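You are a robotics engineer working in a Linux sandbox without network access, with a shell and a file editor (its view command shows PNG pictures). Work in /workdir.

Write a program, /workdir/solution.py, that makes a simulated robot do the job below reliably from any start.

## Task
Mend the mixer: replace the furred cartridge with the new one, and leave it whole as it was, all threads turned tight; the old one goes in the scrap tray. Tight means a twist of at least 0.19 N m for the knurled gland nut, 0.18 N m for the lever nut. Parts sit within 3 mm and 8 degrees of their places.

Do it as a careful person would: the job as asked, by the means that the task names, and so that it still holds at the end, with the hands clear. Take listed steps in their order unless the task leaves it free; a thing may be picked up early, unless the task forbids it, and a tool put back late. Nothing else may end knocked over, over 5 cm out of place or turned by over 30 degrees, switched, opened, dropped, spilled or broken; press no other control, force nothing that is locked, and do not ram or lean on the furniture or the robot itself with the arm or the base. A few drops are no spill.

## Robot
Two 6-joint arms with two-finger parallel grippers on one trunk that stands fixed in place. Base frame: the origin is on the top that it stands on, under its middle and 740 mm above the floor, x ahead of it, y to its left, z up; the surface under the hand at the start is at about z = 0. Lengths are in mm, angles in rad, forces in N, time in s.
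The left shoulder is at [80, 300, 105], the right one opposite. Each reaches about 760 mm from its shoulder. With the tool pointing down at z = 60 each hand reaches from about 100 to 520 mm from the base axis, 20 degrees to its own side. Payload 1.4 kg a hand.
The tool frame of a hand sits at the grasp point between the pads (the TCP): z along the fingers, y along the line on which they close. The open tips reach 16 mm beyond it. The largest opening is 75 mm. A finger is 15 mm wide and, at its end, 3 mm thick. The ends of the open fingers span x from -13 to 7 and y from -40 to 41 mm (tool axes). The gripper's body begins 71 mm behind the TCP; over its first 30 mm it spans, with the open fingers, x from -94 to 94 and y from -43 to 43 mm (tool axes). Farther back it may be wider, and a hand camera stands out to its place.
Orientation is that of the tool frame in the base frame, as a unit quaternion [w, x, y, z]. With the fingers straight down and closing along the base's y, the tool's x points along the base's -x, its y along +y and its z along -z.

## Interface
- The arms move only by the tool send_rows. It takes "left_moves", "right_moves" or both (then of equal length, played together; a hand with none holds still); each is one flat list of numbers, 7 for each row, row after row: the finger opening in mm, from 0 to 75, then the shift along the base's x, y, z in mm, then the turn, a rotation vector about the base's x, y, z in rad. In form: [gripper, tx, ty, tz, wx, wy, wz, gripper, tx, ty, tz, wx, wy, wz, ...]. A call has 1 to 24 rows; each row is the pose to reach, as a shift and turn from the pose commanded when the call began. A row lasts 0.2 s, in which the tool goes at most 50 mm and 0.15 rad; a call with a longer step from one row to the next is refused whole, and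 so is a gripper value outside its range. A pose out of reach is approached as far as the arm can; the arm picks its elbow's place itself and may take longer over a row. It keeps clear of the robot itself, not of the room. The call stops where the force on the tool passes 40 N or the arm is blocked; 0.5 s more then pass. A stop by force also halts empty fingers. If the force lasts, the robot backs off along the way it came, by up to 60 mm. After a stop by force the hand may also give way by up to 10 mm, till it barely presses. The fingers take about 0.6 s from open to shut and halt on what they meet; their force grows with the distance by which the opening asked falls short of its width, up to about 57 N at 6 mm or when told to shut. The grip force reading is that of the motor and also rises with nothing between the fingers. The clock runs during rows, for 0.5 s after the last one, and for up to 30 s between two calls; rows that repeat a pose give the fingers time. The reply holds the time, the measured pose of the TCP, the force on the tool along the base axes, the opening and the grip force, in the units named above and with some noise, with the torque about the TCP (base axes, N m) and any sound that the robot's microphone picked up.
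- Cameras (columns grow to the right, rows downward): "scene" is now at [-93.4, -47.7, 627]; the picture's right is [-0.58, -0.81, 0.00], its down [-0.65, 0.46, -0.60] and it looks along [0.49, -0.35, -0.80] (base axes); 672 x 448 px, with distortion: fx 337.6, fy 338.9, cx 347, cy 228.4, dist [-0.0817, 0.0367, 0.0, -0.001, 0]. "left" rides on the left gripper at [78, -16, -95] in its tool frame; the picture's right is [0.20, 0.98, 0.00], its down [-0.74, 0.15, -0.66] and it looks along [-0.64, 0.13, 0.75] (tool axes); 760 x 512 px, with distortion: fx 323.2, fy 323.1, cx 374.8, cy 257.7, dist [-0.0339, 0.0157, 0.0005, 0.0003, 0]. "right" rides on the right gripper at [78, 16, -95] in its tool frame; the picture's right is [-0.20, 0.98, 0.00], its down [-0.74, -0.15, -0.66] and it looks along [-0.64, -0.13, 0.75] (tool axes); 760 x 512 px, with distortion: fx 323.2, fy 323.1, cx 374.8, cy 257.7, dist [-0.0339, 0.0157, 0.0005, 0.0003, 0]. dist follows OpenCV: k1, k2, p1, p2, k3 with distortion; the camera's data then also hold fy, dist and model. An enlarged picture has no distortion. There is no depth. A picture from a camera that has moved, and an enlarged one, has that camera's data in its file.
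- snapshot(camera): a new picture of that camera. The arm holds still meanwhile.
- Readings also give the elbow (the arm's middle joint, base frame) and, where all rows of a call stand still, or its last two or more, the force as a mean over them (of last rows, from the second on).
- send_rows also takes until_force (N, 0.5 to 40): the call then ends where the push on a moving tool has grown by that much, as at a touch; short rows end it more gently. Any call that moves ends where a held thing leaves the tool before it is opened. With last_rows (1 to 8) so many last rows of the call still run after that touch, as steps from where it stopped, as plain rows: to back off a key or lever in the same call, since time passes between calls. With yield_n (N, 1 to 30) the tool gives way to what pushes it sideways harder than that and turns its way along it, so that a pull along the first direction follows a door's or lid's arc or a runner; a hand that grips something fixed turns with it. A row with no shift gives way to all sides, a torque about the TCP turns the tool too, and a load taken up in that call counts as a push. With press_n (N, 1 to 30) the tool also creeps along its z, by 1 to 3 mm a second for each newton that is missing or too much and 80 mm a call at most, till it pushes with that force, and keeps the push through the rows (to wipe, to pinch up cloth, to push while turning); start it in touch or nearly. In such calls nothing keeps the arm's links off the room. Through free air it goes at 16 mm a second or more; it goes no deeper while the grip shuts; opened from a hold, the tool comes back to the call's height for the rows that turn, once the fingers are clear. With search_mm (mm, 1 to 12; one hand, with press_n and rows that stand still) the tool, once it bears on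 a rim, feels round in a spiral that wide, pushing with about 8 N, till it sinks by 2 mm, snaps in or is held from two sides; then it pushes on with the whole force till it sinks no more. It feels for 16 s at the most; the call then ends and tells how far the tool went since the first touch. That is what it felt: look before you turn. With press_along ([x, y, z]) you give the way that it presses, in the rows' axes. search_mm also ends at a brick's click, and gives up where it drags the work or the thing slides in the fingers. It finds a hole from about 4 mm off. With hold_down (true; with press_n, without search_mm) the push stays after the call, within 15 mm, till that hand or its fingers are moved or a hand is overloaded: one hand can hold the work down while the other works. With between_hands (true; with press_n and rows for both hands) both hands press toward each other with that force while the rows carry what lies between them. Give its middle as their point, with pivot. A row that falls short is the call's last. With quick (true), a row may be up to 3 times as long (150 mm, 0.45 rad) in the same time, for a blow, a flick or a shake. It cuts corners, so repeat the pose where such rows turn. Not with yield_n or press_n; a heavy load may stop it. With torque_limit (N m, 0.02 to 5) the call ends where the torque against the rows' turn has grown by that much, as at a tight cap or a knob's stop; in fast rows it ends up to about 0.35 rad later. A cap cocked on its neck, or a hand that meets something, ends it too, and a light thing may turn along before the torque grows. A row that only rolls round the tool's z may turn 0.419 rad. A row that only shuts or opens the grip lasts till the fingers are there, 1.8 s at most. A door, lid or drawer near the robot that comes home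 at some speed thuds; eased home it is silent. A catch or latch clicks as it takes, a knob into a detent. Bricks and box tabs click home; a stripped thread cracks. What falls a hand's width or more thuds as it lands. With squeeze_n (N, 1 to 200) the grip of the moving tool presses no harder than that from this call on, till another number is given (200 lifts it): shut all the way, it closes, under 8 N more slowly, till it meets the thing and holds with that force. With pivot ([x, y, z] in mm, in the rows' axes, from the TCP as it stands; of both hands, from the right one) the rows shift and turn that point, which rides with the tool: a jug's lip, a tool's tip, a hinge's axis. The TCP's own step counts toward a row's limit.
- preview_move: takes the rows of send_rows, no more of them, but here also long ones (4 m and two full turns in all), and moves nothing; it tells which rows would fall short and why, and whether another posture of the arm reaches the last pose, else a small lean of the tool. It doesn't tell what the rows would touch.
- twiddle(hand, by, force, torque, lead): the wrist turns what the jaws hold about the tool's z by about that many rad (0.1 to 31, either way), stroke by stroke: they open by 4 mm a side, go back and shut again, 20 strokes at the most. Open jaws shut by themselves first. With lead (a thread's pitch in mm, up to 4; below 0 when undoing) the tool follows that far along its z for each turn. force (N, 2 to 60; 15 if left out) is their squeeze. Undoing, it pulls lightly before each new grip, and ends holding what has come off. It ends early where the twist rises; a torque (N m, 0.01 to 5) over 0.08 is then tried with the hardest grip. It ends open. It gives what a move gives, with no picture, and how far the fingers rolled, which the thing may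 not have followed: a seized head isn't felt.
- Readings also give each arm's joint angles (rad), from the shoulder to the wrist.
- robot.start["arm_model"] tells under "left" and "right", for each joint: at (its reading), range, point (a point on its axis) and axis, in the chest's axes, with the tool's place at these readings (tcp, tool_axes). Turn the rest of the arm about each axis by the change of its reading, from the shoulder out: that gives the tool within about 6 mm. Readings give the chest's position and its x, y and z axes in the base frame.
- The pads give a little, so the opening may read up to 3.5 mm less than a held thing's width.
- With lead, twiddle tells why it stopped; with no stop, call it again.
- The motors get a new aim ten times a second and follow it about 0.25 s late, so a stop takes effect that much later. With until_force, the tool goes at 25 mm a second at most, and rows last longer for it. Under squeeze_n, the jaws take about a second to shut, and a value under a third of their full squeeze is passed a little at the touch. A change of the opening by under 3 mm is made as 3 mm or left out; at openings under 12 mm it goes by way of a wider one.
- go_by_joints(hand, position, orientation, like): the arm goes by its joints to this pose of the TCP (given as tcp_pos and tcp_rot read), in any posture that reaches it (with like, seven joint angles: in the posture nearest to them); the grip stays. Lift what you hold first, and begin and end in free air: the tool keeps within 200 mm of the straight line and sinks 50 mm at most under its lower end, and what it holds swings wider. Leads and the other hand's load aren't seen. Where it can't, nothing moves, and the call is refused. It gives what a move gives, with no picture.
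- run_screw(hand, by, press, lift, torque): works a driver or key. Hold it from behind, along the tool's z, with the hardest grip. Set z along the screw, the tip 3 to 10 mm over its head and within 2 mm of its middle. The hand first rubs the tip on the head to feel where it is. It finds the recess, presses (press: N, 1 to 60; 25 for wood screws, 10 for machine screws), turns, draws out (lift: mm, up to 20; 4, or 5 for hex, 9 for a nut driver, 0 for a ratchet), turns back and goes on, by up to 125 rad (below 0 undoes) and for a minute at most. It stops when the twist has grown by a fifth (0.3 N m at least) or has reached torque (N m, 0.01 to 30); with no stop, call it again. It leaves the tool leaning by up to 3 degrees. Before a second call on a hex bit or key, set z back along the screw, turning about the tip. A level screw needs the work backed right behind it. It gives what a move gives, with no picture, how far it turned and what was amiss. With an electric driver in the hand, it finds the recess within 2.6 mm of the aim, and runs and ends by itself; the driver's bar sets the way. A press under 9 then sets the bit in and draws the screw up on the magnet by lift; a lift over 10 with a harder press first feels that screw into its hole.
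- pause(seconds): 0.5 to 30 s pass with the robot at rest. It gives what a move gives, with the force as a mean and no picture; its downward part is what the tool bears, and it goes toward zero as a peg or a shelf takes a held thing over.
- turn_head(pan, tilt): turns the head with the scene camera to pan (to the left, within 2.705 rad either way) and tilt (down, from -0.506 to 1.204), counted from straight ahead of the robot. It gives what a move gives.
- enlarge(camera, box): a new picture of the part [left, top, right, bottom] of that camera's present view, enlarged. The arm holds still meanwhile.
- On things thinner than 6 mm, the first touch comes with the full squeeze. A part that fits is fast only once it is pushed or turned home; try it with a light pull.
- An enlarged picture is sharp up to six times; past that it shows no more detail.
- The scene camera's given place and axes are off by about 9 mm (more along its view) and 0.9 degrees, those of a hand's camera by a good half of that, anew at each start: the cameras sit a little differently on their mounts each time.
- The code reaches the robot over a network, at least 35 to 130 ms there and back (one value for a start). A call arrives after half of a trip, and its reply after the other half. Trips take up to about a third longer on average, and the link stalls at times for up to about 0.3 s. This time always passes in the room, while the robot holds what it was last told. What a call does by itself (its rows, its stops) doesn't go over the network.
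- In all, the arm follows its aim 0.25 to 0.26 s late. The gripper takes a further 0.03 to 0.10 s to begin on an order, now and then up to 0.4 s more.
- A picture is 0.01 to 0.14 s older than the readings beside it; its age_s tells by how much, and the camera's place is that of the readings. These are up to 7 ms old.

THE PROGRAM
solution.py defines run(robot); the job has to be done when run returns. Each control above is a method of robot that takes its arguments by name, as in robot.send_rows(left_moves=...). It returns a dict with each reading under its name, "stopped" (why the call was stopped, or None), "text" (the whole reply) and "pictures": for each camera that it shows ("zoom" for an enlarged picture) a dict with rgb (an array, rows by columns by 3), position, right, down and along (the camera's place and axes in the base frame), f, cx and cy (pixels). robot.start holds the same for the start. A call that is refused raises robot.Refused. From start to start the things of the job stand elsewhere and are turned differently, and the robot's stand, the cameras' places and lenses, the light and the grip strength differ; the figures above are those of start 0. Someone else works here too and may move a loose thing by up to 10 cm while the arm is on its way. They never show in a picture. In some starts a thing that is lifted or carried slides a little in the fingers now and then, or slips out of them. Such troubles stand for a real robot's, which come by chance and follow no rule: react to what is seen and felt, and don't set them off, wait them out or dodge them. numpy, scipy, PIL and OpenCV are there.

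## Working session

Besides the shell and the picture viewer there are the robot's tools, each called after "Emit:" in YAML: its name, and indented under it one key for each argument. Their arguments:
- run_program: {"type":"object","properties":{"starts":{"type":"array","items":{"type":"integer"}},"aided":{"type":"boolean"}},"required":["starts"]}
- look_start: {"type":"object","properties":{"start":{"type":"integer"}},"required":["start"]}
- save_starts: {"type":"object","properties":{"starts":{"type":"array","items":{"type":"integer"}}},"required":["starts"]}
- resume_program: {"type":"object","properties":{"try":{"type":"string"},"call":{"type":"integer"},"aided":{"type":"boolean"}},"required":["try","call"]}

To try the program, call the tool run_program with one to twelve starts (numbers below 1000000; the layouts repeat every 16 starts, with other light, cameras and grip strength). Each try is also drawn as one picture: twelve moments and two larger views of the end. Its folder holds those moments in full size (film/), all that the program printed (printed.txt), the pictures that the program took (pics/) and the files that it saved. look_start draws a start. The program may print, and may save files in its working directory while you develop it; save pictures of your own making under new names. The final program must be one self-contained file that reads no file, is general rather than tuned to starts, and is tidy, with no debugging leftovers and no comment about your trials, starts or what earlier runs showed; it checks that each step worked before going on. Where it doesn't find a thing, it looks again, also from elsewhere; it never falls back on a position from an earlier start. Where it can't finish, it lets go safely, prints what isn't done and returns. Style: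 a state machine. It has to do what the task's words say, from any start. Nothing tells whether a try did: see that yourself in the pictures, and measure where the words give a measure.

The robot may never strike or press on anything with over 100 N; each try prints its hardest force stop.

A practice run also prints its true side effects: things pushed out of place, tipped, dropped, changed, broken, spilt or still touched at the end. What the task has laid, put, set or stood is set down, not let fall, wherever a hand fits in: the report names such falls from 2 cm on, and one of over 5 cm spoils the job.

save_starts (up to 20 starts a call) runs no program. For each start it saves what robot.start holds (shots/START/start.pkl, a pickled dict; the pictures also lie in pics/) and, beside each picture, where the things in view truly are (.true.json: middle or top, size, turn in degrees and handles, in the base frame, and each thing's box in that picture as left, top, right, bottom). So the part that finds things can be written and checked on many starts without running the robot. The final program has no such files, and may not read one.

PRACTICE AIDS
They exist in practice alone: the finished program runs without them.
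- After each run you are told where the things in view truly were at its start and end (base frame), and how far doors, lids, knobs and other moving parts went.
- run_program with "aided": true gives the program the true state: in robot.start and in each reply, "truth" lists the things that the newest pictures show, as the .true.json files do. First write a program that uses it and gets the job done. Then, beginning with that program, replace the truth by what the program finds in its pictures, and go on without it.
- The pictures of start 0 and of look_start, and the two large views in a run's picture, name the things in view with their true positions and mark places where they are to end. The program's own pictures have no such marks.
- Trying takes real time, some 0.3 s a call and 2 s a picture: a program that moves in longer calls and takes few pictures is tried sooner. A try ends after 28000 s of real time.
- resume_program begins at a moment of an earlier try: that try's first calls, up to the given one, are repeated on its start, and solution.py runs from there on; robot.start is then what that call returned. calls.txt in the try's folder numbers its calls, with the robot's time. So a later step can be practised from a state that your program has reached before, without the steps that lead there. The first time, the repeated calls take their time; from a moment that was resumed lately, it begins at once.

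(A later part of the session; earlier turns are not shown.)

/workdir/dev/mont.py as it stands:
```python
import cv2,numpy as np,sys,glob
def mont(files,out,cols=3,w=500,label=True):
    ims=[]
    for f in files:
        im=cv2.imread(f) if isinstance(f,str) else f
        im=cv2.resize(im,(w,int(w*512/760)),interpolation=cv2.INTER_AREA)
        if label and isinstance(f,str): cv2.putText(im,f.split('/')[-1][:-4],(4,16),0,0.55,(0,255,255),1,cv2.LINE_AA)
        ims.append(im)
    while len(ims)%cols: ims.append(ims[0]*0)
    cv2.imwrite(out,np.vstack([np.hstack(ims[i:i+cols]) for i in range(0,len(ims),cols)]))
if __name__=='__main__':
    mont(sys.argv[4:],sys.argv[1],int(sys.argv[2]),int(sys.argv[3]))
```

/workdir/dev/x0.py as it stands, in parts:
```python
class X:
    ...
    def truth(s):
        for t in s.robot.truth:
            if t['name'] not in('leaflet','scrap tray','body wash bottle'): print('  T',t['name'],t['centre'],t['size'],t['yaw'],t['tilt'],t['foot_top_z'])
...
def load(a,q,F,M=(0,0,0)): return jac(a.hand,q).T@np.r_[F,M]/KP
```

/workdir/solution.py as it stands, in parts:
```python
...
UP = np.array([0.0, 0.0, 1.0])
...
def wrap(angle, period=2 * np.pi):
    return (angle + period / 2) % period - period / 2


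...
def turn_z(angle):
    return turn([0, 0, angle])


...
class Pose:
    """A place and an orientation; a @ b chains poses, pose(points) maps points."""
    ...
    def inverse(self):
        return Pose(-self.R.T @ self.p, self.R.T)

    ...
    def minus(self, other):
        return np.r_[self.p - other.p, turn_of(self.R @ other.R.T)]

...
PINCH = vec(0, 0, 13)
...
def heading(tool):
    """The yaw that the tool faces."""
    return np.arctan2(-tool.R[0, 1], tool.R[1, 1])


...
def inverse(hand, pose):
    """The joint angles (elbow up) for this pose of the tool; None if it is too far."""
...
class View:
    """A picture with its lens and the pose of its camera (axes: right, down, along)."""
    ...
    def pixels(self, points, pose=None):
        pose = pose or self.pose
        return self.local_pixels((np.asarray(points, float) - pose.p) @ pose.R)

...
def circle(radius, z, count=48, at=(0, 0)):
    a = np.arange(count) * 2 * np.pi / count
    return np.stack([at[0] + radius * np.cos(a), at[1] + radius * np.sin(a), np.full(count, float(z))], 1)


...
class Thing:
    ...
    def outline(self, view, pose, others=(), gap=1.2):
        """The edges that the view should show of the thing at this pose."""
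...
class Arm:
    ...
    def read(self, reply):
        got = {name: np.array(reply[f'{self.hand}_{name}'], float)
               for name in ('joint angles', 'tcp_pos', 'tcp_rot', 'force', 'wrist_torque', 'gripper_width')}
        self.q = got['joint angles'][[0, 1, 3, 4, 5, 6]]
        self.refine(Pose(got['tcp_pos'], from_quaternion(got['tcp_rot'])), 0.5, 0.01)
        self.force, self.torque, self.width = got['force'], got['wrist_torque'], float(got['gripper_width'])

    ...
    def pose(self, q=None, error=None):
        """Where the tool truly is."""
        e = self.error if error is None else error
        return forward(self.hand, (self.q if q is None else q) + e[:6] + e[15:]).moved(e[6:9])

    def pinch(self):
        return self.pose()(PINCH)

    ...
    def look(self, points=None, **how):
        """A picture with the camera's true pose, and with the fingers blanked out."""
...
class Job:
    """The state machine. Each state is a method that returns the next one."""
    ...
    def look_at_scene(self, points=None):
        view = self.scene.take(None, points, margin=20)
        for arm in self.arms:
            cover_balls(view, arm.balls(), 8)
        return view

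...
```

```bash
cd /workdir && cat src/f_sight.py; sed -n 1,290p src/g_job.py
```

```text
# ---------------------------------------------------------------- looking about

def doubt(shift, lean, yaw, axes=np.eye(3)):
    """The covariance of a pose, from the doubt of its shifts along these axes, its lean and its yaw."""
    turned = np.kron(np.eye(2), axes)
    return turned @ np.diag(np.r_[shift, np.broadcast_to(lean, 2), yaw] ** 2) @ turned.T


def square_of_shifts(reach, step, axes=np.eye(3)[:2]):
    ticks = np.arange(-reach, reach + step / 2, step)
    return block(ticks, ticks, (0,))[:, :2] @ axes


def cover_balls(view, rows, margin):
    for row in rows:
        if (row[:3] - view.pose.p) @ view.pose.R[:, 2] > row[3]:
            view.cover(row[None, :3], row[3] + margin)


def board_in_scene(view, mixer):
    """The pose of the mixer's board, with its hot end on the left; None if the view doesn't show it."""
    score, pose = mixer.scan([view], vec(300, 0), 520, 5.0, count=1)[0]
    if score < 0.55:
        return None
    ends = view.colours(view.pixels(pose(block((-3, 3), (-74, -70, -66, 66, 70, 74), (24,))))).reshape(2, 2, 3, 3).mean((0, 2))
    warmth = ends[:, 0] - ends[:, 2]
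    return pose if warmth[1] > warmth[0] else pose @ Pose(R=turn_z(np.pi))


def sharpen_board(view, pose):
    def project(x, points):
        return view.pixels(pose.moved(vec(x[0], x[1], 0, 0, 0, x[2]))(points))

    x = Fit(view, project, BOARD_SHAPES[:1], np.diag([10, 10, 0.1]) ** 2, (12, 8, 5, 3), view.pixels_per_mm(pose.p)).x
    return pose.moved(vec(x[0], x[1], 0, 0, 0, x[2]))


def rib_evidence(view, part, pose):
    """How well the view bears out a cartridge's ribs at this pose, against the pose a quarter turn on."""
    ribs, shares = Thing('ribs', part.solids[1:2]), []
    rest = Thing('rest', part.solids[:1] + part.solids[2:])
    for tried in (pose, pose @ Pose(R=turn_z(np.pi / 2))):
        rest.pose = tried
        outline = ribs.outline(view, tried, [rest], 0.5)
        if len(outline.points) < 4:
            shares.append(0.0)
            continue
        points, normals = outline.probes(lambda p: view.pixels(tried(p)))
        pixels = view.pixels(tried(points))
        found = ANY_EDGE.find(view, pixels, normals, max(0.6 * view.pixels_per_mm(pose.p), 1.5))[1]
        shares.append((found - 0.4)[view.shows(pixels)].sum())
    return shares[0] - shares[1]


def standing(view, thing, pose, others, reach=8.0, swing=0.25):
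    """Fits a thing that stands about at this pose; swing is the doubt of its yaw."""
    keyed = thing.period > 0
    yaws = np.arange(-swing, swing + 0.01, 0.06) if thing.period > np.pi or thing.period == np.pi / 2 else [0]
    pose = thing.sweep(view, [pose @ Pose(R=turn_z(yaw)) for yaw in yaws], square_of_shifts(reach, 1.2), others)
    if thing.period == np.pi:
        pose = thing.sight(view, pose, doubt((2, 2, 1), 0.01, 0.001), (2, 1, 0.6), others).pose
        yaws = np.arange(-min(swing, 0.8), min(swing, 0.8), 0.05)
        pose = thing.sweep(view, [pose @ Pose(R=turn_z(yaw)) for yaw in yaws], np.zeros((1, 3)), others, 0.35)
    return thing.sight(view, pose, doubt((2, 2, 1), 0.01, 0.05 if keyed else 0.001), (2, 1.2, 0.7, 0.5), others)


def upright(pose):
    return Pose(pose.p, turn_z(pose.yaw))


# ---------------------------------------------------------------- the job

TOP = 123.0          # height of the cartridge's stud when it is seated
PITCHES = (-0.2, -0.3, -0.1, -0.4, -0.5, -0.6, -0.75, -0.9)
ROLLS = np.arange(-1.8, 1.81, 0.2)
THREAD_TURNS = 3.3
TIGHT = 0.28         # N m, beyond the wrist's own friction


class Job:
    """The state machine. Each state is a method that returns the next one."""

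    def __init__(self, robot):
        self.link = Link(robot)
        self.arms = [Arm(self.link, hand) for hand in SIDE]
        self.scene = Eye(self.link, 'scene')
        self.mixer, self.tray, self.leaflet, self.bottle = mixer_body(), scrap_tray(), leaflet(), bottle()
        *parts, self.new = mixer_parts()
        self.old = parts[-1]
        self.stack = parts[::-1]
        self.wanted = [self.new] + self.stack[1:]
        self.room = Room()
        self.room.things += [self.mixer, self.tray, self.leaflet, self.bottle, self.new, *parts]
        self.arm = self.free_mat = self.held = self.grip = None
        self.scrapped, self.tight = False, set()

    def run(self):
        state = self.find_mixer
        while state:
            state = state()

    # States that prepare.

    def find_mixer(self):
        for pan, tilt in (None, None), (0, 0.95), (-0.6, 0.95), (0.6, 0.95):
            if tilt:
                self.link.call('turn_head', pan=pan, tilt=tilt)
            view = self.look_at_scene()
            board = board_in_scene(view, self.mixer)
            if board:
                break
        else:
            raise Trouble('the mixer was not found')
        self.mixer.pose = board = sharpen_board(self.look_at_scene(board(BOARD_CORNERS)), board)
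        for part in self.stack:
            part.pose = board.raised(part.seat)
        self.spot([view], self.leaflet, 0.3, 7.0, board.yaw + np.arange(-0.7, 0.7, 0.03))
        self.spot([view], self.tray, 0.4, 5.0)
        self.spot([view], self.new, 0.2, 4.0, [0])
        self.spot([view], self.bottle, 0.2, 6.0)
        self.arm = min(self.arms, key=self.awkwardness)
        return self.make_way

    def make_way(self):
        """Folds the idle arm away."""
        idle = next(arm for arm in self.arms if arm is not self.arm)

        def merit(tool):
            return min(self.room.clearance(idle, [tool], 75), 60) + 0.3 * min(np.linalg.norm(tool.p - self.mixer.pose.p), 420)

        yaws = SIDE[idle.hand] * np.arange(0, 1.7, 0.2)
        tool = max((hand_at(arm_base(idle.hand) + turn_z(yaw) @ vec(215, 0, 200), yaw, -0.25) for yaw in yaws), key=merit)
        idle.follow(self.room.route(idle, idle.reach(tool), 75))
        self.room.things.append(fixture('idle arm', Balls(idle.balls() + [0, 0, 0, 15])))
        return self.calibrate

    def calibrate(self):
        arm, board, fingers, views = self.arm, self.mixer.pose, False, 0
        for roll, height in (0, 185), (-0.9, 172), (-1.6, 165), (0, 160), (0.9, 172), (1.6, 165):
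            tool = self.vantage(board.p, height, roll)
            if not tool:
                continue
            self.travel(tool, 75)
            fingers = fingers or arm.see_fingers()
            view, seems = arm.look(), None
            if not views:
                yaws = board.yaw + np.arange(-0.2, 0.2, 0.03)
                seems = self.mixer.scan([view], board.p, 90, yaws=yaws, count=1)[0][1]
            views += arm.see_board(view, board, seems)
        if not fingers or views < 3:
            raise Trouble('the hand camera could not be calibrated')
        return self.survey

    def survey(self):
        """Looks over the table for the tray, the new cartridge and free places."""
        arm, views = self.arm, []
        base, ahead = arm_base(arm.hand), arm.azimuth(self.mixer.pose.p)
        for aside in (-0.3, 0.6, 1.5):
            yaw = ahead + SIDE[arm.hand] * aside
            tool = hand_at(base + turn_z(yaw) @ vec(215, 0, 190), yaw, -0.22)
            if self.room.clearance(arm, [tool], 75) > 15:
                self.travel(tool, 75)
                views.append(arm.look())
        views.append(self.look_at_scene())
        for thing, least, step, yaws in (self.tray, 0.4, 4.0, None), (self.new, 0.2, 3.0, [0]), (self.bottle, 0.3, 5.0, None):
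            self.spot(views[:-1], thing, least, step, yaws) or self.spot(views[-1:], thing, least, step, yaws)
        if not (self.tray.pose and self.new.pose):
            raise Trouble('the scrap tray or the new cartridge was not found')
        ticks = np.arange(-480, 481, 6.0)
        cells = (base + block(ticks, ticks, (0,))).reshape(len(ticks), -1, 3)
        mat = np.any([view.shows(view.pixels(cells)) & is_mat(view.colours(view.pixels(cells))) for view in views], axis=0)
        if self.leaflet.pose:
            mat &= self.leaflet.pose.inverse()(cells)[..., 0] < 60
        mat = cv2.medianBlur(mat.astype(np.uint8), 3)
        self.free_mat = cells[::2, ::2].reshape(-1, 3), 6 * cv2.distanceTransform(mat, cv2.DIST_L2, 5)[::2, ::2].ravel()
        return self.decide

    def decide(self):
        """Chooses the next state from where the parts are."""
        if self.held:
            return self.scrap if self.held is self.old else self.fit if self.scrapped else self.park
        if self.old in self.stack:
            return self.undo if self.stack[-1].pitch else self.take_off
        if self.stack and self.stack[-1].pitch and self.stack[-1] not in self.tight:
            return self.tighten
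        return self.fetch if self.stack != self.wanted or not self.scrapped else self.finish

    # States that take the mixer apart.

    def undo(self):
        nut = self.stack[-1]
        middle, pitch = self.choose_grasp(nut)
        low, high = self.arc(nut, pitch, middle)
        self.approach(nut, middle, pitch)
        self.close_on(nut)
        for turns in (THREAD_TURNS, 0.6, 0.6, 0.6):
            for _ in range(int(np.ceil(2 * np.pi * turns / (high - low)))):
                self.roll(nut, high, pitch, nut.pitch)
                self.regrip(nut, low, pitch)
            self.roll(nut, middle, pitch, nut.pitch)
            if self.draw(nut, 7):
                return self.lift_clear(nut)
        raise Trouble(f'the {nut.name} does not come off')

    def take_off(self):
        part = self.stack[-1]
        self.approach(part, *self.choose_grasp(part, self.tray_places() if part is self.old else ()))
        self.close_on(part)
        if not self.draw(part, 36):
            raise Trouble(f'the {part.name} is stuck')
        return self.lift_clear(part)

    def lift_clear(self, part):
        self.take_up(part)
        self.check_hold()
        return self.decide

    def park(self):
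        part = self.held
        self.set_down(self.parking_place(part))
        return self.decide

    def scrap(self):
        self.set_down(self.choose_hand(self.old, self.tray_places(), self.grip, [self.tray])[1])
        self.scrapped = True
        return self.decide

    # States that put it together.

    def fetch(self):
        part = self.wanted[len(self.stack)] if self.scrapped else self.old
        self.locate(part)
        self.approach(part, *self.choose_grasp(part, [self.seat(part)] if self.scrapped else self.tray_places()))
        self.close_on(part)
        self.arm.slide(self.arm.pose().raised(25))
        return self.lift_clear(part)

    def fit(self):
        arm, part = self.arm, self.held
        seat = self.choose_hand(part, [self.seat(part)], self.grip, [self.mixer, *self.stack])[1]
        self.travel((seat @ self.grip.inverse()).raised(self.clear_height(part)))
        for gate in part.gates:
            self.pass_gate(seat, gate)
        if part.pitch:
            arm.slide((seat @ self.grip.inverse()).raised(3 * part.pitch - 4), 4)
        else:
            self.press_home(seat)
        part.pose, self.held = upright(arm.pose() @ self.grip), None
        part.pose.p[:2] = seat.p[:2]
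        self.stack.append(part)
        if part.pitch:
            return self.tighten
        self.let_go(part)
        self.back_off(part)
        self.check_seat(part)
        return self.decide

    def tighten(self):
        arm, nut = self.arm, self.stack[-1]
        middle = self.facing(nut)
        pitch = -np.arcsin(arm.pose().R[:2, 2] @ turn_z(middle)[:2, 0])
        low, high = self.arc(nut, pitch, middle)
        turned, drag = 0.0, []
        while turned < 2 * np.pi * (THREAD_TURNS + 2.5):
            yaw = self.facing(nut)
            if yaw < low + 0.25:
                self.regrip(nut, high, pitch)
                continue
            step = 0.25 if turned < 14 else 0.1
            self.roll(nut, yaw - step, pitch, nut.pitch, push=-2.0)
            turned += step
            drag.append(arm.torque[2])
            print('%.2f:%.2f:%.1f' % (turned, arm.torque[2], arm.pinch()[2] - nut.hold - nut.seat), end=' ')
            if arm.torque[2] > np.median(drag) + TIGHT:
                break
        else:
            raise Trouble(f'the {nut.name} does not get tight')
        self.tight.add(nut)
        self.let_go(nut)
        self.roll(nut, middle, pitch)
        self.back_off(nut)
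        self.check_seat(nut)
        return self.decide

    def finish(self):
        arm = self.arm
        yaw = arm.azimuth(self.mixer.pose.p) + 0.5 * SIDE[arm.hand]
        self.travel(hand_at(arm_base(arm.hand) + turn_z(yaw) @ vec(235, 0, 200), yaw, -0.28), 75)
        print('The mixer is mended.')

    # Looking.

    def look_at_scene(self, points=None):
        view = self.scene.take(None, points, margin=20)
        for arm in self.arms:
            cover_balls(view, arm.balls(), 8)
        return view

    def spot(self, views, thing, least, step, yaws=None):
        """Notes where a thing is, by its colours, if the views show it."""
        score, pose = thing.scan(views, vec(300, -50), 680, step, yaws=yaws, count=1)[0]
        if score > least:
            thing.pose = pose
        return score > least

    def vantage(self, point, height, roll=0.0):
        """A free pose from which the hand's camera sees this point."""
        yaw = self.arm.azimuth(point) + roll
        for back in (15, 50, 90, 140, 200, 270):
            for pitch in (-0.2, -0.3, -0.45):
                tool = hand_at(point + turn_z(yaw) @ vec(-back, 0, height), yaw, pitch)
                if self.room.clearance(self.arm, [tool], 75) > 15:
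                    return tool
        return None

    def near(self, part):
        """The things that may hide some of a part."""
        return [thing for thing in [self.mixer, *self.wanted, self.old]
                if thing is not part and thing.pose and np.linalg.norm((thing.pose.p - part.pose.p)[:2]) < 130]

    def locate(self, part):
        """Finds a part on the table, where it was last seen or else round about."""
        for roll, height in (0, part.height + 45), (0, 170), (-0.8, 150), (0.8, 150):
            tool = self.vantage(part.pose.p, height, roll)
            if tool:
                self.travel(tool, 75)
                if self.find(part, 0.8 if part is self.new else 0.2) or self.search(part):
                    return
        raise Trouble(f'the {part.name} was not found')

    def find(self, part, swing=0.1, reach=9.0):
        view = self.arm.look(part.pose(part.corners), margin=40)
        seen = standing(view, part, part.pose, self.near(part), reach, swing)
        if seen.sure:
            part.pose = seen.pose
            if part.period == np.pi and swing > 0.5 and rib_evidence(view, part, part.pose) < 0:
                part.pose = part.pose @ Pose(R=turn_z(np.pi / 2))
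        return seen.sure

    def search(self, part):
        view, last = self.arm.look(), part.pose
        for score, pose in part.scan([view], last.p, 150, 2.5):
            part.pose = pose
            if score > 0.1 and self.find(part, 0.8 if part.period == np.pi else 0.25):
                return True
        part.pose = last
        return False

    def see_board(self):
        view = self.arm.look()
        if self.held:
            view.cover((self.arm.pose() @ self.grip)(self.held.corners), 3)
        return self.arm.see_board(view, self.mixer.pose)

    def check_hold(self):
        """Sees how the held part lies in the fingers."""
        arm, part = self.arm, self.held
        if arm.width < part.width - 6:
```

```bash
cd /workdir && sed -n 290,560p src/g_job.py; cat src/z_main.py dev/harness.py dev/build.sh dev/mock.py
```

```text
        if arm.width < part.width - 6:
            raise Trouble(f'the {part.name} slipped out')
        view = arm.look((arm.pose() @ self.grip)(part.corners), margin=20)
        tool = arm.pose()
        pose, middle = tool @ self.grip, tool(PINCH)
        axes = turn_z(heading(tool))
        shifts = square_of_shifts(5, 1, axes.T[[0, 2]])
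        swept = part.sweep(view, [pose.swung(axes[:, 1] * lean, middle) for lean in np.arange(-0.2, 0.21, 0.05)], shifts)
        spread = doubt((1.5, 0.5, 1.5), (0.01, 0.03), 0.04 if part.period else 0.001, axes)
        kept, moved = (part.sight(view, start, spread, (1.5, 1, 0.6, 0.4), self.stack) for start in (pose, swept))
        seen = moved if moved.edges > kept.edges + 0.08 else kept
        if seen.edges > 0.35:
            self.grip = tool.inverse() @ seen.pose
        return seen

    def check_seat(self, part):
        """Sees from above that a part sits at its height, and where the spindle stands."""
        self.see_board()
        view = self.arm.look(self.mixer.pose(drum(30, part.seat, max(TOP, part.seat + part.height), 8)))
        seen = part.sight(view, part.pose, doubt((1, 1, 2), 0.01, 0.04 if part.period else 0.001), (3, 2, 1, 0.6), self.near(part))
        spindle = self.new.sight(view, self.new.pose, doubt((0.7, 0.7, 0.2), 0.003, 0.02), (1.5, 1, 0.6), self.near(self.new))
        if spindle.edges > 0.45:
            self.new.pose = spindle.pose
        print('seat', part.name, seen.pose.minus(self.mixer.pose.raised(part.seat)) * [1, 1, 1, 57, 57, 57], '%.2f' % seen.edges,
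              'spindle', spindle.pose.minus(self.mixer.pose.raised(34)) * [1, 1, 1, 57, 57, 57], '%.2f' % spindle.edges)

    # Choosing.

    def awkwardness(self, arm):
        base = arm_base(arm.hand)
        cost = abs(np.linalg.norm(self.mixer.pose.p - base) - 330)
        cost += sum(0.5 * max(np.linalg.norm(thing.pose.p - base) - 480, 0) for thing in (self.tray, self.new) if thing.pose)
        return cost + (100 if self.leaflet.pose and self.leaflet.distance(base) < 200 else 0)

    def seat(self, part):
        """Where a part belongs; what goes on the spindle goes where the spindle is."""
        board = self.mixer.pose
        if part is self.new or part.pitch > 1:
            return board.raised(part.seat)
        axis = self.new.pose([0, 0, part.seat - self.new.seat])
        return Pose([*axis[:2], part.seat], turn_z(board.yaw + part.period / (2 * np.pi) * wrap(self.new.pose.yaw - board.yaw, np.pi)))

    def tray_places(self):
        middle = self.tray.pose.p * [1, 1, 0] + 4 * UP
        return [Pose(middle + self.tray.pose.R @ shift) for shift in [np.zeros(3), *block((-22, 22), (-22, 22), (0,))]]

    def clear_height(self, part):
        """How far a part rises from its seat to be clear of what is left of the mixer."""
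        return 10 + (56 if part.period == np.pi else TOP) - part.seat

    def choose_hand(self, part, places, grip, but):
        """The merit of the best way to set a part, held so, at one of these places, and the part's pose then."""
        on_mixer = self.mixer in but
        rise = self.clear_height(part) if on_mixer else 40
        facing, options = heading(grip.inverse()), []
        for index, place in enumerate(places):
            ahead = self.arm.azimuth(place.p)
            if on_mixer and part.period:
                yaws = place.yaw + np.arange(0, 2 * np.pi - 0.1, part.period)
            else:
                yaws = ahead + ROLLS - facing
            options += [(4 * abs(wrap(yaw + facing - ahead)) + 3 * (index > 0), Pose(place.p, turn_z(yaw))) for yaw in yaws]

        def clearance(pose):
            tool = pose @ grip.inverse()
            return self.room.clearance(self.arm, [tool, tool.raised(rise)], part.opening, [part, *but], 0.03)

        return best_option(options, clearance)

    def choose_grasp(self, part, places=()):
        """The yaw and pitch for taking a part so that it can be lifted clear and set at one of these places."""
        on_mixer = part in self.stack
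        but = [self.mixer, *self.stack] if on_mixer else [part]
        rise = self.clear_height(part) if on_mixer else 30
        pinch = part.pose(UP * part.hold)
        ahead = self.arm.azimuth(pinch)
        rolls = wrap(part.pose.yaw - ahead + vec(0, np.pi)) if part.period > np.pi else ROLLS
        lean = self.turning_pitch(part) if part.pitch else PITCHES[0]
        options = [(4 * abs(roll) + 25 * abs(pitch - lean), (ahead + roll, pitch)) for roll in rolls for pitch in PITCHES]

        def clearance(grasp):
            tool = hand_at(pinch, *grasp)
            here = self.room.clearance(self.arm, [tool, tool.raised(rise)], part.opening, but)
            if here < 0 or not places:
                return here
            there = [self.tray] if part is self.old else [self.mixer, *self.stack]
            return min(here, self.choose_hand(part, places, tool.inverse() @ upright(part.pose), there)[0] + 3)

        grasp = best_option(options, clearance)[1]
        if not grasp:
            raise Trouble(f'the hand cannot get at the {part.name}')
        return grasp

    def arc(self, nut, pitch, yaw):
        """The range of yaws round this one in which the hand can turn a nut."""
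        pinch, ends = self.mixer.pose(UP * (nut.seat + nut.hold)), [yaw, yaw]
        for i, step in enumerate((-0.1, 0.1)):
            while abs(ends[i] - self.arm.azimuth(pinch)) < 2.5 and 15 < self.room.clearance(
                    self.arm, [hand_at(pinch + UP * dz, ends[i] + step, pitch) for dz in (-1, 5)], nut.opening, [self.mixer, *self.stack], 0.08):
                ends[i] += step
        return ends

    def turning_pitch(self, nut):
        """The pitch of the hand that gives long strokes at a nut."""
        ahead = self.arm.azimuth(self.mixer.pose.p)
        return max((-0.2, -0.3, -0.4), key=lambda pitch: np.ptp(self.arc(nut, pitch, ahead)) + 3 * pitch)

    def parking_place(self, part):
        """A free place on the mat, near the mixer and well apart from everything else."""
        cells, free = self.free_mat
        middle = part.corners.mean(0) * [1, 1, 0] * (part.period > np.pi)
        radius = np.linalg.norm((part.corners - middle)[:, :2], axis=1).max()
        out = np.linalg.norm(cells - arm_base(self.arm.hand), axis=1)
        gap = np.min([thing.distance(cells + 8 * UP) - 25 * (thing in (self.new, self.bottle))
                      for thing in self.room.standing([self.room.table])], axis=0) - radius
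        cost = np.linalg.norm(cells - self.mixer.pose.p, axis=1) + 4 * np.maximum(55 - gap, 0)
        cost += 2 * np.maximum(np.abs(out - 300) - 60, 0)
        usable = np.flatnonzero((free > radius + 14) & (gap > 22) & (out > 190) & (out < 460))
        for index in usable[np.argsort(cost[usable])][:400:2]:
            yaw = self.arm.azimuth(cells[index]) - heading(self.grip.inverse())
            merit, pose = self.choose_hand(part, [Pose(cells[index] - turn_z(yaw) @ middle)], self.grip, [])
            if merit > 12:
                return pose
        raise Trouble(f'there is no place for the {part.name}')

    # Moving.

    def travel(self, tool, opening=None):
        arm = self.arm
        arm.opening = arm.opening if opening is None else opening
        load = self.held and (self.held, self.grip)
        arm.follow(self.room.route(arm, arm.reach(tool), max(arm.opening, arm.width), load))

    def approach(self, part, yaw, pitch):
        """Brings the open fingers round a part, looking at it from above and from close by."""
        arm, on_mixer = self.arm, part in self.stack
        top = max(part.pose.p[2] + part.height, TOP * on_mixer)
        self.travel(hand_at(np.r_[part.pose.p[:2], top + 18], yaw, pitch), part.opening)
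        for close in (False, True):
            if on_mixer:
                self.see_board()
            elif not self.find(part, reach=6.0):
                raise Trouble(f'the {part.name} is not where it was')
            if part.period > np.pi:
                yaw += wrap(part.pose.yaw - yaw, np.pi)
            tool = hand_at(part.pose(UP * part.hold), yaw, pitch)
            if not close:
                arm.settle(tool.raised(arm.pose().p[2] - tool.p[2]), 2.0, 0.03)
                arm.slide(tool)
        arm.settle(tool, 0.6)

    def close_on(self, part):
        arm = self.arm
        if abs(arm.grip(0, part.squeeze) - part.width + 1) > 3.5:
            raise Trouble(f'the fingers missed the {part.name}')
        pose = upright(part.pose)
        across = arm.pose().R[:, 1]
        self.grip = arm.pose().inverse() @ pose.moved(across * (across @ (arm.pinch() - pose(UP * part.hold))))

    def draw(self, part, most):
        """Draws a part straight off the mixer, pulling harder, up to so many N, while it sticks."""
        arm, rise = self.arm, self.clear_height(part) + part.seat - part.pose.p[2]
        start, arm.burden, push, done = arm.pose(), part.weight, 0.0, 0.0
        while done < rise - 4:
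            arm.slide(start.raised(done + 6 if done < 5 or push else rise), 8, push=push)
            gained, done = arm.pose().p[2] - start.p[2] - done, arm.pose().p[2] - start.p[2]
            push = push + 3.5 if gained < 2 else push * (gained < 5)
            if push > most:
                arm.burden = 0.0
                arm.bear()
                return False
        return True

    def take_up(self, part):
        self.held, self.arm.burden, part.pose = part, part.weight, None
        self.stack = [other for other in self.stack if other is not part]

    def facing(self, part):
        """The yaw of the hand, counted from the line between the arm's foot and a part."""
        ahead = self.arm.azimuth(part.pose.p)
        return ahead + wrap(heading(self.arm.pose()) - ahead)

    def regrip(self, nut, yaw, pitch):
        self.let_go(nut)
        self.roll(nut, yaw, pitch)
        self.close_on(nut)

    def roll(self, nut, yaw, pitch, lead=0.0, push=0.0):
        """Swings the hand round a nut to this yaw. With a lead the nut is held and the hand follows its thread."""
        arm = self.arm
        first = self.facing(nut)
        yaws = np.linspace(first, yaw, int(abs(yaw - first) / 0.1) + 2)[1:]
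        tools = [hand_at(nut.pose(UP * nut.hold) + UP * lead * (y - first) / (2 * np.pi), y, pitch) for y in yaws]
        arm.follow([arm.reach(tool) for tool in tools], swing=0.12 if lead else 0.24, push=push)
        nut.pose = nut.pose.raised(lead * (yaw - first) / (2 * np.pi))
        if not lead:
            arm.settle(tools[-1], 1.2, 0.03)

    def pass_gate(self, seat, gate):
        """Lowers the held part through a narrow place, trying round about if it lands on the rim."""
        arm, part = self.arm, self.held
        tries = [np.zeros(3)] * 2 + list(circle(1.0, 0, 4)) + list(circle(2.0, 0, 6))
        for attempt, shift in enumerate(tries):
            arm.slide((seat @ self.grip.inverse()).raised(gate + 4), 8)
            if attempt or gate == part.gates[0]:
                self.see_board()
                self.check_hold()
            tool = (seat @ self.grip.inverse()).moved(shift)
            arm.settle(tool.raised(gate + 3), 0.4)
            arm.slide(tool.raised(gate - 5), 3)
            print('gate', gate, attempt, '%.1f' % (arm.pose().p[2] - tool.p[2]), arm.pose().minus(tool) * [1, 1, 0, 57, 57, 57], arm.force)
            if arm.pose().p[2] < tool.p[2] + gate - 2:
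                return
        raise Trouble(f'the {part.name} does not go on')

    def press_home(self, seat):
        arm, part = self.arm, self.held
        tool = seat @ self.grip.inverse()
        arm.slide(tool.raised(-2), 5)
        for push in np.arange(4, 36, 4):
            print('press', push, '%.1f' % (arm.pose().p[2] - tool.p[2]), arm.pose().minus(tool) * [1, 1, 0, 57, 57, 57], arm.force)
            if arm.pose().p[2] < tool.p[2] + 0.7 and (push > 20 or part.period < 4):
                break
            arm.slide(tool.raised(-2), 5, push=-push)

    def set_down(self, place):
        """Lowers the held part till it stands, and lets go."""
        arm, part = self.arm, self.held
        self.travel((place @ self.grip.inverse()).raised(32 if part is self.old else 20))
        self.check_hold()
        tool = place @ self.grip.inverse()
        arm.slide(tool.raised(5), 8)
        for depth in (4, 8, 12):
            arm.slide(tool.raised(-depth), 4)
            if arm.pose().p[2] > tool.p[2] - depth + 2.5:
                break
        part.pose, self.held = upright(arm.pose() @ self.grip), None
        self.let_go(part)
        self.back_off(part)

    def let_go(self, part):
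        self.arm.burden = 0.0
        self.arm.bear(rows=1)
        self.arm.grip(part.opening)

    def back_off(self, part):
        top = max(part.pose.p[2] + part.height, TOP * (part in self.stack))
        self.arm.slide(self.arm.pose().raised(top + 14 - self.arm.pinch()[2]))


def best_option(options, clearance, enough=22.0):
    """The merit and the choice of the best pair of a cost and a choice; merit is clearance less cost."""
    best = (-1000.0, None)
    for cost, choice in sorted(options, key=lambda option: option[0]):
        if enough - cost <= best[0]:
            break
        gap = clearance(choice)
        if gap > 2 and min(gap, enough) - cost > best[0]:
            best = (min(gap, enough) - cost, choice)
    return best


def run(robot):
    Job(robot).run()


import pickle, base64, time
np.set_printoptions(precision=2, suppress=True, linewidth=200)
STRICT=[True]
class Rec:
    def __init__(s, robot): s.r=robot; s.Refused=robot.Refused; s.start=robot.start; s.n=0; s.log=[]; s.keep('start',{},robot.start); s.truth=robot.start.get('truth')
    def keep(s,name,kw,r):
        d={k:v for k,v in r.items() if k!='pictures'}
        d['pictures']={k:{a:b for a,b in v.items() if a!='rgb'} for k,v in r.get('pictures',{}).items()}
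        s.log.append((s.n,name,kw,d))
    def __getattr__(s,name):
        if name.startswith('__'): raise AttributeError(name)
        def f(**kw):
            s.n+=1
            r=getattr(s.r,name)(**kw); s.keep(name,kw,r)
            if r.get('truth'): s.truth=r['truth']
            if name=='send_rows':
                x=[l for l in r['text'].split('\n') if not l.startswith(('clock','left_','right_','chest','head')) and 'joints allow' not in l]
                x=[l for l in x if 'stops so far' not in l]
                if x or r['stopped']: print('   [%d]'%s.n,r['stopped'] or x)
                if r['stopped'] and STRICT[0]: s.save(); raise SystemError('stopped')
            elif name not in('snapshot','enlarge'):
                print('   [%d]'%s.n,name,r['stopped'],[l for l in r['text'].split('\n') if not l.startswith(('clock','left_','right_','chest','head'))])
            return r
        return f
    def save(s): pickle.dump(s.log,open('log.pkl','wb'))
def save_view(name,view):
    cv2.imwrite(name+'.png',np.clip(view.image,0,255).astype(np.uint8)[...,::-1])
    pickle.dump((view.pose.p,view.pose.R,view.focal,view.centre,view.lens),open(name+'.cam','wb'))
def load_view(name):
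    name=name[:-4] if name.endswith('.png') else name
    p,R,f,c,k=pickle.load(open(name+'.cam','rb'))
    return View(dict(f=f[0],fy=f[1],cx=c[0],cy=c[1],dist=k,rgb=cv2.imread(name+'.png')[...,::-1]),Pose(p,R))
def deg(x): return np.degrees(x)
def show(a,tag=''):
    P=a.pose(); print(a.link.robot.n,tag,'p',P.p,'lean',deg(P.R[:2,2]),'yaw %.1f'%deg(wrap(P.yaw-np.pi)),'F',a.reading('force'),'T',a.reading('wrist_torque'),'w',a.reading('gripper_width'),a.reading('gripper_force'))
def dump_state(link,name,**objs):
    st={}
    for k,o in objs.items():
        st[k]=({a:b for a,b in o.__dict__.items() if a not in('link','eye','fit')} if isinstance(o,Arm) else (o.p,o.R) if isinstance(o,Pose) else o)
    pickle.dump(st,open(name+'.state','wb')); print('STATE',name,'call',link.robot.n)
#!/bin/sh
# usage: [STATE=file BASE=n] build.sh files...
cd /workdir; cat src/[a-y]_*.py dev/harness.py > dev/S.py; cat dev/S.py "$@" > solution.py
if [ -n "$STATE" ]; then echo "STATE='$(base64 -w0 $STATE)'" >> solution.py; else echo "STATE=None" >> solution.py; fi
echo "BASE=${BASE:-0}" >> solution.py
import sys; sys.path.insert(0,'dev')
import S
from S import *
import json,traceback,builtins
def go(i,verbose=False,draw=None):
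    st=pickle.load(open('shots/%d/start.pkl'%i,'rb')); tr={}
    for c in ('left','right','scene'): tr.update({t['name']:t for t in json.load(open('shots/%d/pics/000_%s.true.json'%(i,c)))['things'] if 'centre' in t})
    class R:
        start=st; Refused=KeyError
        def snapshot(s,camera): return {'pictures':{camera:st['pictures'][camera]}}
        def enlarge(s,camera,box): return {'pictures':{'zoom':st['pictures'][camera]}}
    j=Job(R()); log=[]; out=[]
    def follow(a,path,*x,**k): a.q=path[-1]; a.width=a.opening if not j.held else j.held.width; log.append(len(path))
    Arm.follow=follow
    def settle(a,g,*x,**k): a.q=a.reach(g)
    Arm.settle=settle; Arm.bear=lambda *a,**k:None
    def grip(a,o,s=None): a.opening=o; a.width=o; return o
    Arm.grip=grip; Arm.see_fingers=lambda a:True; Arm.see_board=lambda *a:True
    Job.see_board=lambda s:True; Job.check_hold=lambda s:None; Job.check_seat=lambda s,p:None; Job.find=lambda *a,**k:True
    def close_on(s,part):
        s.arm.width=part.width; s.arm.opening=0; s.grip=s.arm.pose().inverse()@upright(part.pose)
        t=s.arm.pose(); y=heading(t); d='%s(%.1f %.1f)'%(part.name[:3],wrap(y-s.arm.azimuth(t.p)),-np.arcsin(t.R[:2,2]@turn_z(y)[:2,0]))
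        if sys._getframe(1).f_code.co_name!='regrip': out.append(d)
    Job.close_on=close_on
    def tighten(s):
        n=s.stack[-1]; s.tight.add(n); s.let_go(n); s.back_off(n); return s.decide
    Job.tighten=tighten
    def tp(n): t=tr[n]; return Pose(t['centre'][:2]+[0],turn_z(np.radians(t['yaw']+90)))
    survey=SURVEY
    def spot(s,views,thing,*a,**k):
        n={'bottle':'body wash bottle'}.get(thing.name,thing.name)
        if thing is s.leaflet: thing.pose=tp(n)@Pose([-96.5,0,0])
        elif n in tr: thing.pose=tp(n)
        return True
    Job.spot=spot
    def sv(s):
        r=survey(s); cells=s.free_mat[0]; b=s.mixer.pose.inverse()(cells)
        ok=np.min([t.distance(cells+8*UP) for t in s.room.standing([s.room.table])],0)
        ok=np.minimum(ok,np.maximum(60-s.leaflet.pose.inverse()(cells)[:,0],0)); ok=np.minimum(ok,(cells@s.mixer.pose.R[:,0])+(150 if abs(s.mixer.pose.yaw)>.4 else 120))
        for h in SIDE: ok=np.minimum(ok,Box((-40,40),(-104,104),(-9,9)).distance(cells-arm_base(h)))
        s.free_mat=cells,ok; return r
    Job.survey=sv
    def sd(s,place):
        SD(s,place); out.append('->(%d,%d)'%tuple(place.p[:2]))
    Job.set_down=sd
    def arc(s,*a):
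        r=ARC(s,*a)
        if sys._getframe(1).f_code.co_name=='undo': out.append('arc%.1f'%(r[1]-r[0]))
        return r
    Job.arc=arc
    S.print=lambda *a,**k:None
    t=time.time()
    try: j.run()
    except Trouble as e:
        out.append('TROUBLE %s'%e)
        if verbose: traceback.print_exc()
    print(i,j.arm.hand,'%.1fs'%(time.time()-t),' '.join(out))
    return j
SURVEY=Job.survey; SD=Job.set_down; ARC=Job.arc
if __name__=='__main__':
    for i in (map(int,sys.argv[1:]) if sys.argv[1:] else range(16)): go(i,len(sys.argv)>1)
```

View /workdir/start0/pics/000_scene.png

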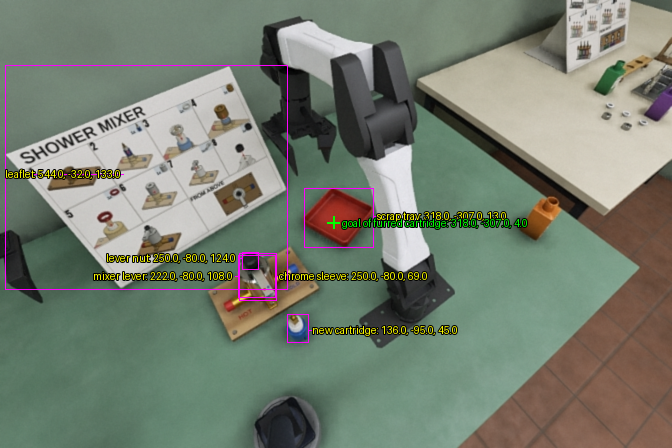

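```bash
cd /workdir && cat dev/t1.py && python3 - <<'E'
import json
t=json.load(open('shots/0/pics/000_scene.true.json'))
for x in t['things']: print(x)
print({k:v for k,v in t.items() if k!='things'})
E
ls runs | tail -8; ls runs/023*
```

```text
import sys; sys.path.insert(0,'dev')
from S import *
import json
parts={p.name:p for p in mixer_parts()}
B=Pose([250,-80,0])
def draw(v,th,pose,others,crop=True):
    im=np.clip(v.image,0,255).astype(np.uint8).copy(); im[v.blind>0]//=2
    L=th.outline(v,pose,others); px=v.pixels(pose(L.points))
    for p in px: cv2.circle(im,tuple(np.int32(p*16)),20,(255,0,255),-1,cv2.LINE_AA,4)
    return im[...,::-1]
def seat(n): return B.raised(parts[n].seat)
def S6(*s): return np.diag(np.array(s,float)**2)
ims=[]
cart=parts['furred cartridge']; cart.pose=seat('furred cartridge')
for f,n,oth in [('012_start0/l0','lever',1),('012_start0/l1','lever',1),('017_start0/v0','chrome sleeve',1),('017_start0/v1','chrome sleeve',1),('019_start0/v2','red ring',1),('019_start0/v3','red ring',1),('019_start0/v5','red ring',1),
   ('020_start0/v0','gland nut',1),('021_start0/v2','white ring',1),('021_start0/v4','white ring',1),('022_start0/c0','furred cartridge',0),('022_start0/c1','furred cartridge',0)]:
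    v=load_view('runs/'+f); th=parts[n]; body=mixer_body(); body.pose=B
    others=[cart,body] if oth else [body]
    t=time.time(); s=th.sight(v,seat(n),S6(1.5,1.5,1.5,.003,.003,.05),(2.5,1.5,.8,.5),others)
    print(f,n,s.pose.minus(seat(n))*[1,1,1,57,57,57],'%.2f %.2f  %.2fs'%(s.edges,s.colours,time.time()-t))
    ims.append(draw(v,th,s.pose,others))
th=parts['new cartridge']
for k in range(5):
    v=load_view('runs/022_start0/n%d'%k); t=time.time()
    sc,p=th.scan([v],vec(150,-80),60,yaws=[0])[0]
    g=np.arange(-6,6.1,1.); sh=block(g,g,(0,))
    p1=th.sweep(v,[p],sh); p1=th.sight(v,p1,S6(2,2,.5,.003,.003,.001),(2,1,.6)).pose
    p2=th.sweep(v,[p1@Pose(R=turn_z(y)) for y in th.yaws(.06)],np.zeros((1,3)),blur=.35)
    s=th.sight(v,p2,S6(2,2,1,.003,.003,.05),(1,.6,.4))
    print(k,'%.2f'%sc,p.p,p1.p,deg(p2.yaw),s.pose.p,deg(s.pose.yaw),'%.2f %.2f  %.2fs'%(s.edges,s.colours,time.time()-t))
    if k<4: ims.append(draw(v,th,s.pose,[]))
from mont import mont
mont(ims,'/tmp/m.png',4,500)
{'name': 'new cartridge', 'centre': [136.0, -95.0, 45.0], 'size': [40.0, 35.0, 89.0], 'yaw': -165.0, 'tilt': 0, 'foot_top_z': [0.0, 89.0], 'box': [287, 314, 308, 342]}
{'name': 'chrome sleeve', 'centre': [250.0, -80.0, 69.0], 'size': [57.0, 57.0, 58.0], 'yaw': -90.0, 'tilt': 0, 'foot_top_z': [40.0, 98.0], 'box': [238, 255, 275, 297]}
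{'name': 'mixer lever', 'centre': [222.0, -80.0, 108.0], 'size': [30.0, 87.0, 17.0], 'yaw': -90.0, 'tilt': 0, 'foot_top_z': [100.0, 117.0], 'box': [239, 253, 276, 300]}
{'name': 'lever nut', 'centre': [250.0, -80.0, 124.0], 'size': [26.0, 26.0, 16.0], 'yaw': -90.0, 'tilt': 0, 'foot_top_z': [116.0, 132.0], 'box': [242, 252, 258, 269]}
{'name': 'scrap tray', 'top': [318.0, -307.0, 4.0], 'size': [110.0, 110.0], 'yaw': 112.0}
{'name': 'scrap tray', 'centre': [318.0, -307.0, 13.0], 'size': [120.0, 120.0, 25.0], 'yaw': 112.0, 'tilt': 0, 'foot_top_z': [0.0, 25.0], 'box': [304, 188, 373, 247]}
{'name': 'leaflet', 'centre': [544.0, -32.0, 133.0], 'size': [420.0, 193.0, 265.0], 'yaw': -84.0, 'tilt': 0, 'foot_top_z': [0.0, 265.0], 'box': [5, 65, 287, 289]}
{'time_s': 0.0}
019_start0
020_start0
021_start0
022_start0
023_start0
023_start1
023_start6
023_start7
runs/023_start0:
calls.txt
film
film.png
log.pkl
pics
printed.txt
solution.py

runs/023_start1:
calls.txt
film
film.png
log.pkl
pics
printed.txt
solution.py

runs/023_start6:
calls.txt
film
film.png
log.pkl
pics
printed.txt
solution.py

runs/023_start7:
calls.txt
film
film.png
log.pkl
pics
printed.txt
solution.py
```

```bash
cd /workdir && cat > dev/harness.py <<'E'


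import pickle, base64, time, builtins, traceback, sys
np.set_printoptions(precision=2, suppress=True, linewidth=200)
TRACE=[]; REC=[None]
def print(*a,end='\n'):
    TRACE.append(' '.join(map(str,a))+end)
def say(*a):
    print(*a); builtins.print(*a)
def flush(): open('trace.txt','w').write(''.join(TRACE))
class Rec:
    def __init__(s, robot, n=0): s.r=robot; s.Refused=robot.Refused; s.start=robot.start; s.n=n; s.log=[]; s.truth={}; s.keep('start',{},robot.start); REC[0]=s
    def keep(s,name,kw,r):
        d={k:v for k,v in r.items() if k!='pictures'}
        d['pictures']={k:{a:b for a,b in v.items() if a!='rgb'} for k,v in r.get('pictures',{}).items()}
        s.clock=r.get('clock',0); s.last=r
        t=r.get('truth')
        if t: s.truth.update({x['name']:x for x in (t['things'] if isinstance(t,dict) else t) if 'centre' in x})
        f=sys._getframe(2); st=[]
        while f and len(st)<9: st.append(f.f_code.co_name); f=f.f_back
        s.log.append((s.n,name,kw,d,st))
    def __getattr__(s,name):
        if name.startswith('__'): raise AttributeError(name)
        def f(**kw):
            s.n+=1
            try: r=getattr(s.r,name)(**kw)
            except s.Refused as e: say('   [%d] refused'%s.n,name,e); raise
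            s.keep(name,kw,r)
            x=[l for l in r['text'].split('\n') if l and not l.startswith(('clock','left_','right_','chest','head')) and 'joints allow' not in l and 'stops so far' not in l and not l.startswith('truth')]
            if name=='send_rows':
                if x or r['stopped']: say('   [%d]'%s.n,str(r['stopped'] or x)[:200])
            elif name not in('snapshot','enlarge'): print('   [%d]'%s.n,name,r['stopped'],str(x)[:200])
            return r
        return f
    def save(s): pickle.dump(s.log,open('log.pkl','wb')); flush()
def save_view(name,view):
    cv2.imwrite(name+'.jpg',np.clip(view.image,0,255).astype(np.uint8)[...,::-1],[cv2.IMWRITE_JPEG_QUALITY,97,cv2.IMWRITE_JPEG_SAMPLING_FACTOR,cv2.IMWRITE_JPEG_SAMPLING_FACTOR_444])
    pickle.dump((view.pose.p,view.pose.R,view.focal,view.centre,view.lens,cv2.imencode('.png',view.blind)[1]),open(name+'.cam','wb'))
def load_view(name):
    import os
    name=name[:-4] if name[-4]=='.' else name
    p,R,f,c,k,*b=pickle.load(open(name+'.cam','rb'))
    v=View(dict(f=f[0],fy=f[1],cx=c[0],cy=c[1],dist=k,rgb=cv2.imread(name+('.png' if os.path.exists(name+'.png') else '.jpg'))[...,::-1]),Pose(p,R))
    if b: v.blind=cv2.imdecode(b[0],0)
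    return v
def deg(x): return np.degrees(x)
def overlay(v,th,pose,others=(),text=''):
    im=np.clip(v.image,0,255).astype(np.uint8).copy(); im[v.blind>0]=im[v.blind>0]//2+40
    L=th.outline(v,pose,others)
    for p in np.clip(v.pixels(pose(L.points)),-99,9999): cv2.circle(im,tuple(np.int32(p*16)),20,(255,0,255),-1,cv2.LINE_AA,4)
    cv2.putText(im,text,(8,26),0,.8,(255,255,0),2)
    return im[...,::-1]
D=np.array([1,1,1,57.3,57.3,57.3])
E
cat > dev/w.py <<'E'


def wrapm(cls,name,after=None,before=None):
    old=getattr(cls,name)
    def new(s,*a,**k):
        if before: before(s,*a,**k)
        r=old(s,*a,**k)
        if after: after(s,r,*a,**k)
        return r
    new.__name__=name; setattr(cls,name,new)
LAST={}
def _look(a,v,*x,**k):
    LAST['view']=v; LAST['n']=REC[0].n; save_view('v%04d'%REC[0].n,v)
wrapm(Arm,'look',_look)
wrapm(Job,'look_at_scene',lambda j,v,*a,**k: save_view('s%04d'%REC[0].n,v))
def _sight(th,r,view,pose,spread,reaches,others=()): LAST['sight']=(th,r,view,others); LAST.setdefault('all',[]).append((th,r,view,others,pose))
wrapm(Thing,'sight',_sight)
def shot(tag,th,r,view,others):
    cv2.imwrite('o%04d_%s.jpg'%(LAST['n'],tag),overlay(view,th,r.pose,others,'%d %s %s e%.2f c%.2f'%(LAST['n'],tag,th.name,r.edges,r.colours)))
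TN={'lever':'mixer lever','red ring':'scald stop ring','gland nut':'knurled gland nut','white ring':'pressure ring'}
def tru(j,part,pose):
    t=REC[0].truth.get(TN.get(part.name,part.name)); m=REC[0].truth.get('_board')
    if not t or m is None: return ''
    c=j.mixer.pose(m.inverse()(t['centre'])); mine=pose(part.corners.min(0)/2+part.corners.max(0)/2)
    return 'TRUE d%s yaw %.1f tilt %s'%(mine-c,deg(wrap(pose.yaw-(np.radians(t['yaw']+90)-m.yaw+j.mixer.pose.yaw),part.period or 1e-6)),t['tilt'])
def _find(j,r,part,*a,**k):
    th,s,v,o=LAST['sight']; shot('find',th,s,v,o)
    print('  [%d] find'%REC[0].n,part.name,r,s.pose.p,'yaw %.1f e%.2f c%.2f'%(deg(part.pose.yaw),s.edges,s.colours),tru(j,part,part.pose))
wrapm(Job,'find',_find)
def _hold0(j,*a,**k): LAST['grip']=j.grip
def _hold(j,r,*a,**k):
    th,s,v,o=LAST['sight']; shot('hold',th,r,v,o); T=j.arm.pose(); ax=turn_z(heading(T)); P=T@j.grip; d=(P@Pose(UP*th.hold)).minus(T@LAST['grip']@Pose(UP*th.hold))
    print('  [%d] hold'%REC[0].n,th.name,'moved',np.r_[d[:3]@ax,d[3:]@ax]*D,'e%.2f w%.1f'%(r.edges,j.arm.width),tru(j,th,P))
wrapm(Job,'check_hold',_hold,_hold0)
def _seat0(j,*a): LAST['all']=[]
def _seat(j,r,part):
    for i,(th,s,v,o,_) in enumerate(LAST['all']): shot('seat%d'%i,th,s,v,o)
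wrapm(Job,'check_seat',_seat,_seat0)
def _sb0(a,*x,**k): LAST['p']=a.pose()@Pose(PINCH)
wrapm(Arm,'see_board',lambda a,r,*x,**k: print('  [%d] board'%REC[0].n,r,(a.pose()@Pose(PINCH)).minus(LAST['p'])*D),_sb0)
def _st0(a,*x,**k): LAST['n0']=REC[0].n
wrapm(Arm,'settle',lambda a,r,goal,*x,**k: print('  [%d] settle'%REC[0].n,r,REC[0].n-LAST['n0'],(a.pose()@Pose(PINCH)).minus(goal@Pose(PINCH))*D),_st0)
wrapm(Arm,'grip',lambda a,r,o,*x,**k: print('  [%d] grip %.0f -> %.1f'%(REC[0].n,o,a.width),a.pinch(),'F',a.force,'T',a.torque))
def pose_out(P): return None if P is None else (P.p,P.R)
def run(robot):
    r=Rec(robot); j=Job(r); t=r.truth.get('chrome sleeve')
    if t: r.truth['_board']=Pose(t['centre'][:2]+[0],turn_z(np.radians(t['yaw']+90)))
    for name in STATES:
        def before(j,*a,name=name,**k):
            LAST['all']=[]
            print('[%d] %.0fs == %s'%(r.n,r.clock,name),j.held and j.held.name or '',[p.name[:3] for p in j.stack][-1:]); flush()
        wrapm(Job,name,None,before)
    try: j.run()
    except Exception as e:
        say('[%d] %.0fs EXC'%(r.n,r.clock),repr(e),[f.name for f in traceback.extract_tb(e.__traceback__) if f.name!='new'][2:],traceback.extract_tb(e.__traceback__)[-1].lineno); print(traceback.format_exc())
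        try: j.arm.look(); j.look_at_scene()
        except Exception: pass
    finally: r.save()
    say('end [%d] %.0fs cpu %.0f'%(r.n,r.clock,time.process_time()))
STATES='make_way calibrate survey undo take_off park scrap fetch fit tighten finish'.split()
E
dev/build.sh dev/w.py && python3 -c "import ast;ast.parse(open('solution.py').read())"
```

```text
(no output)
```

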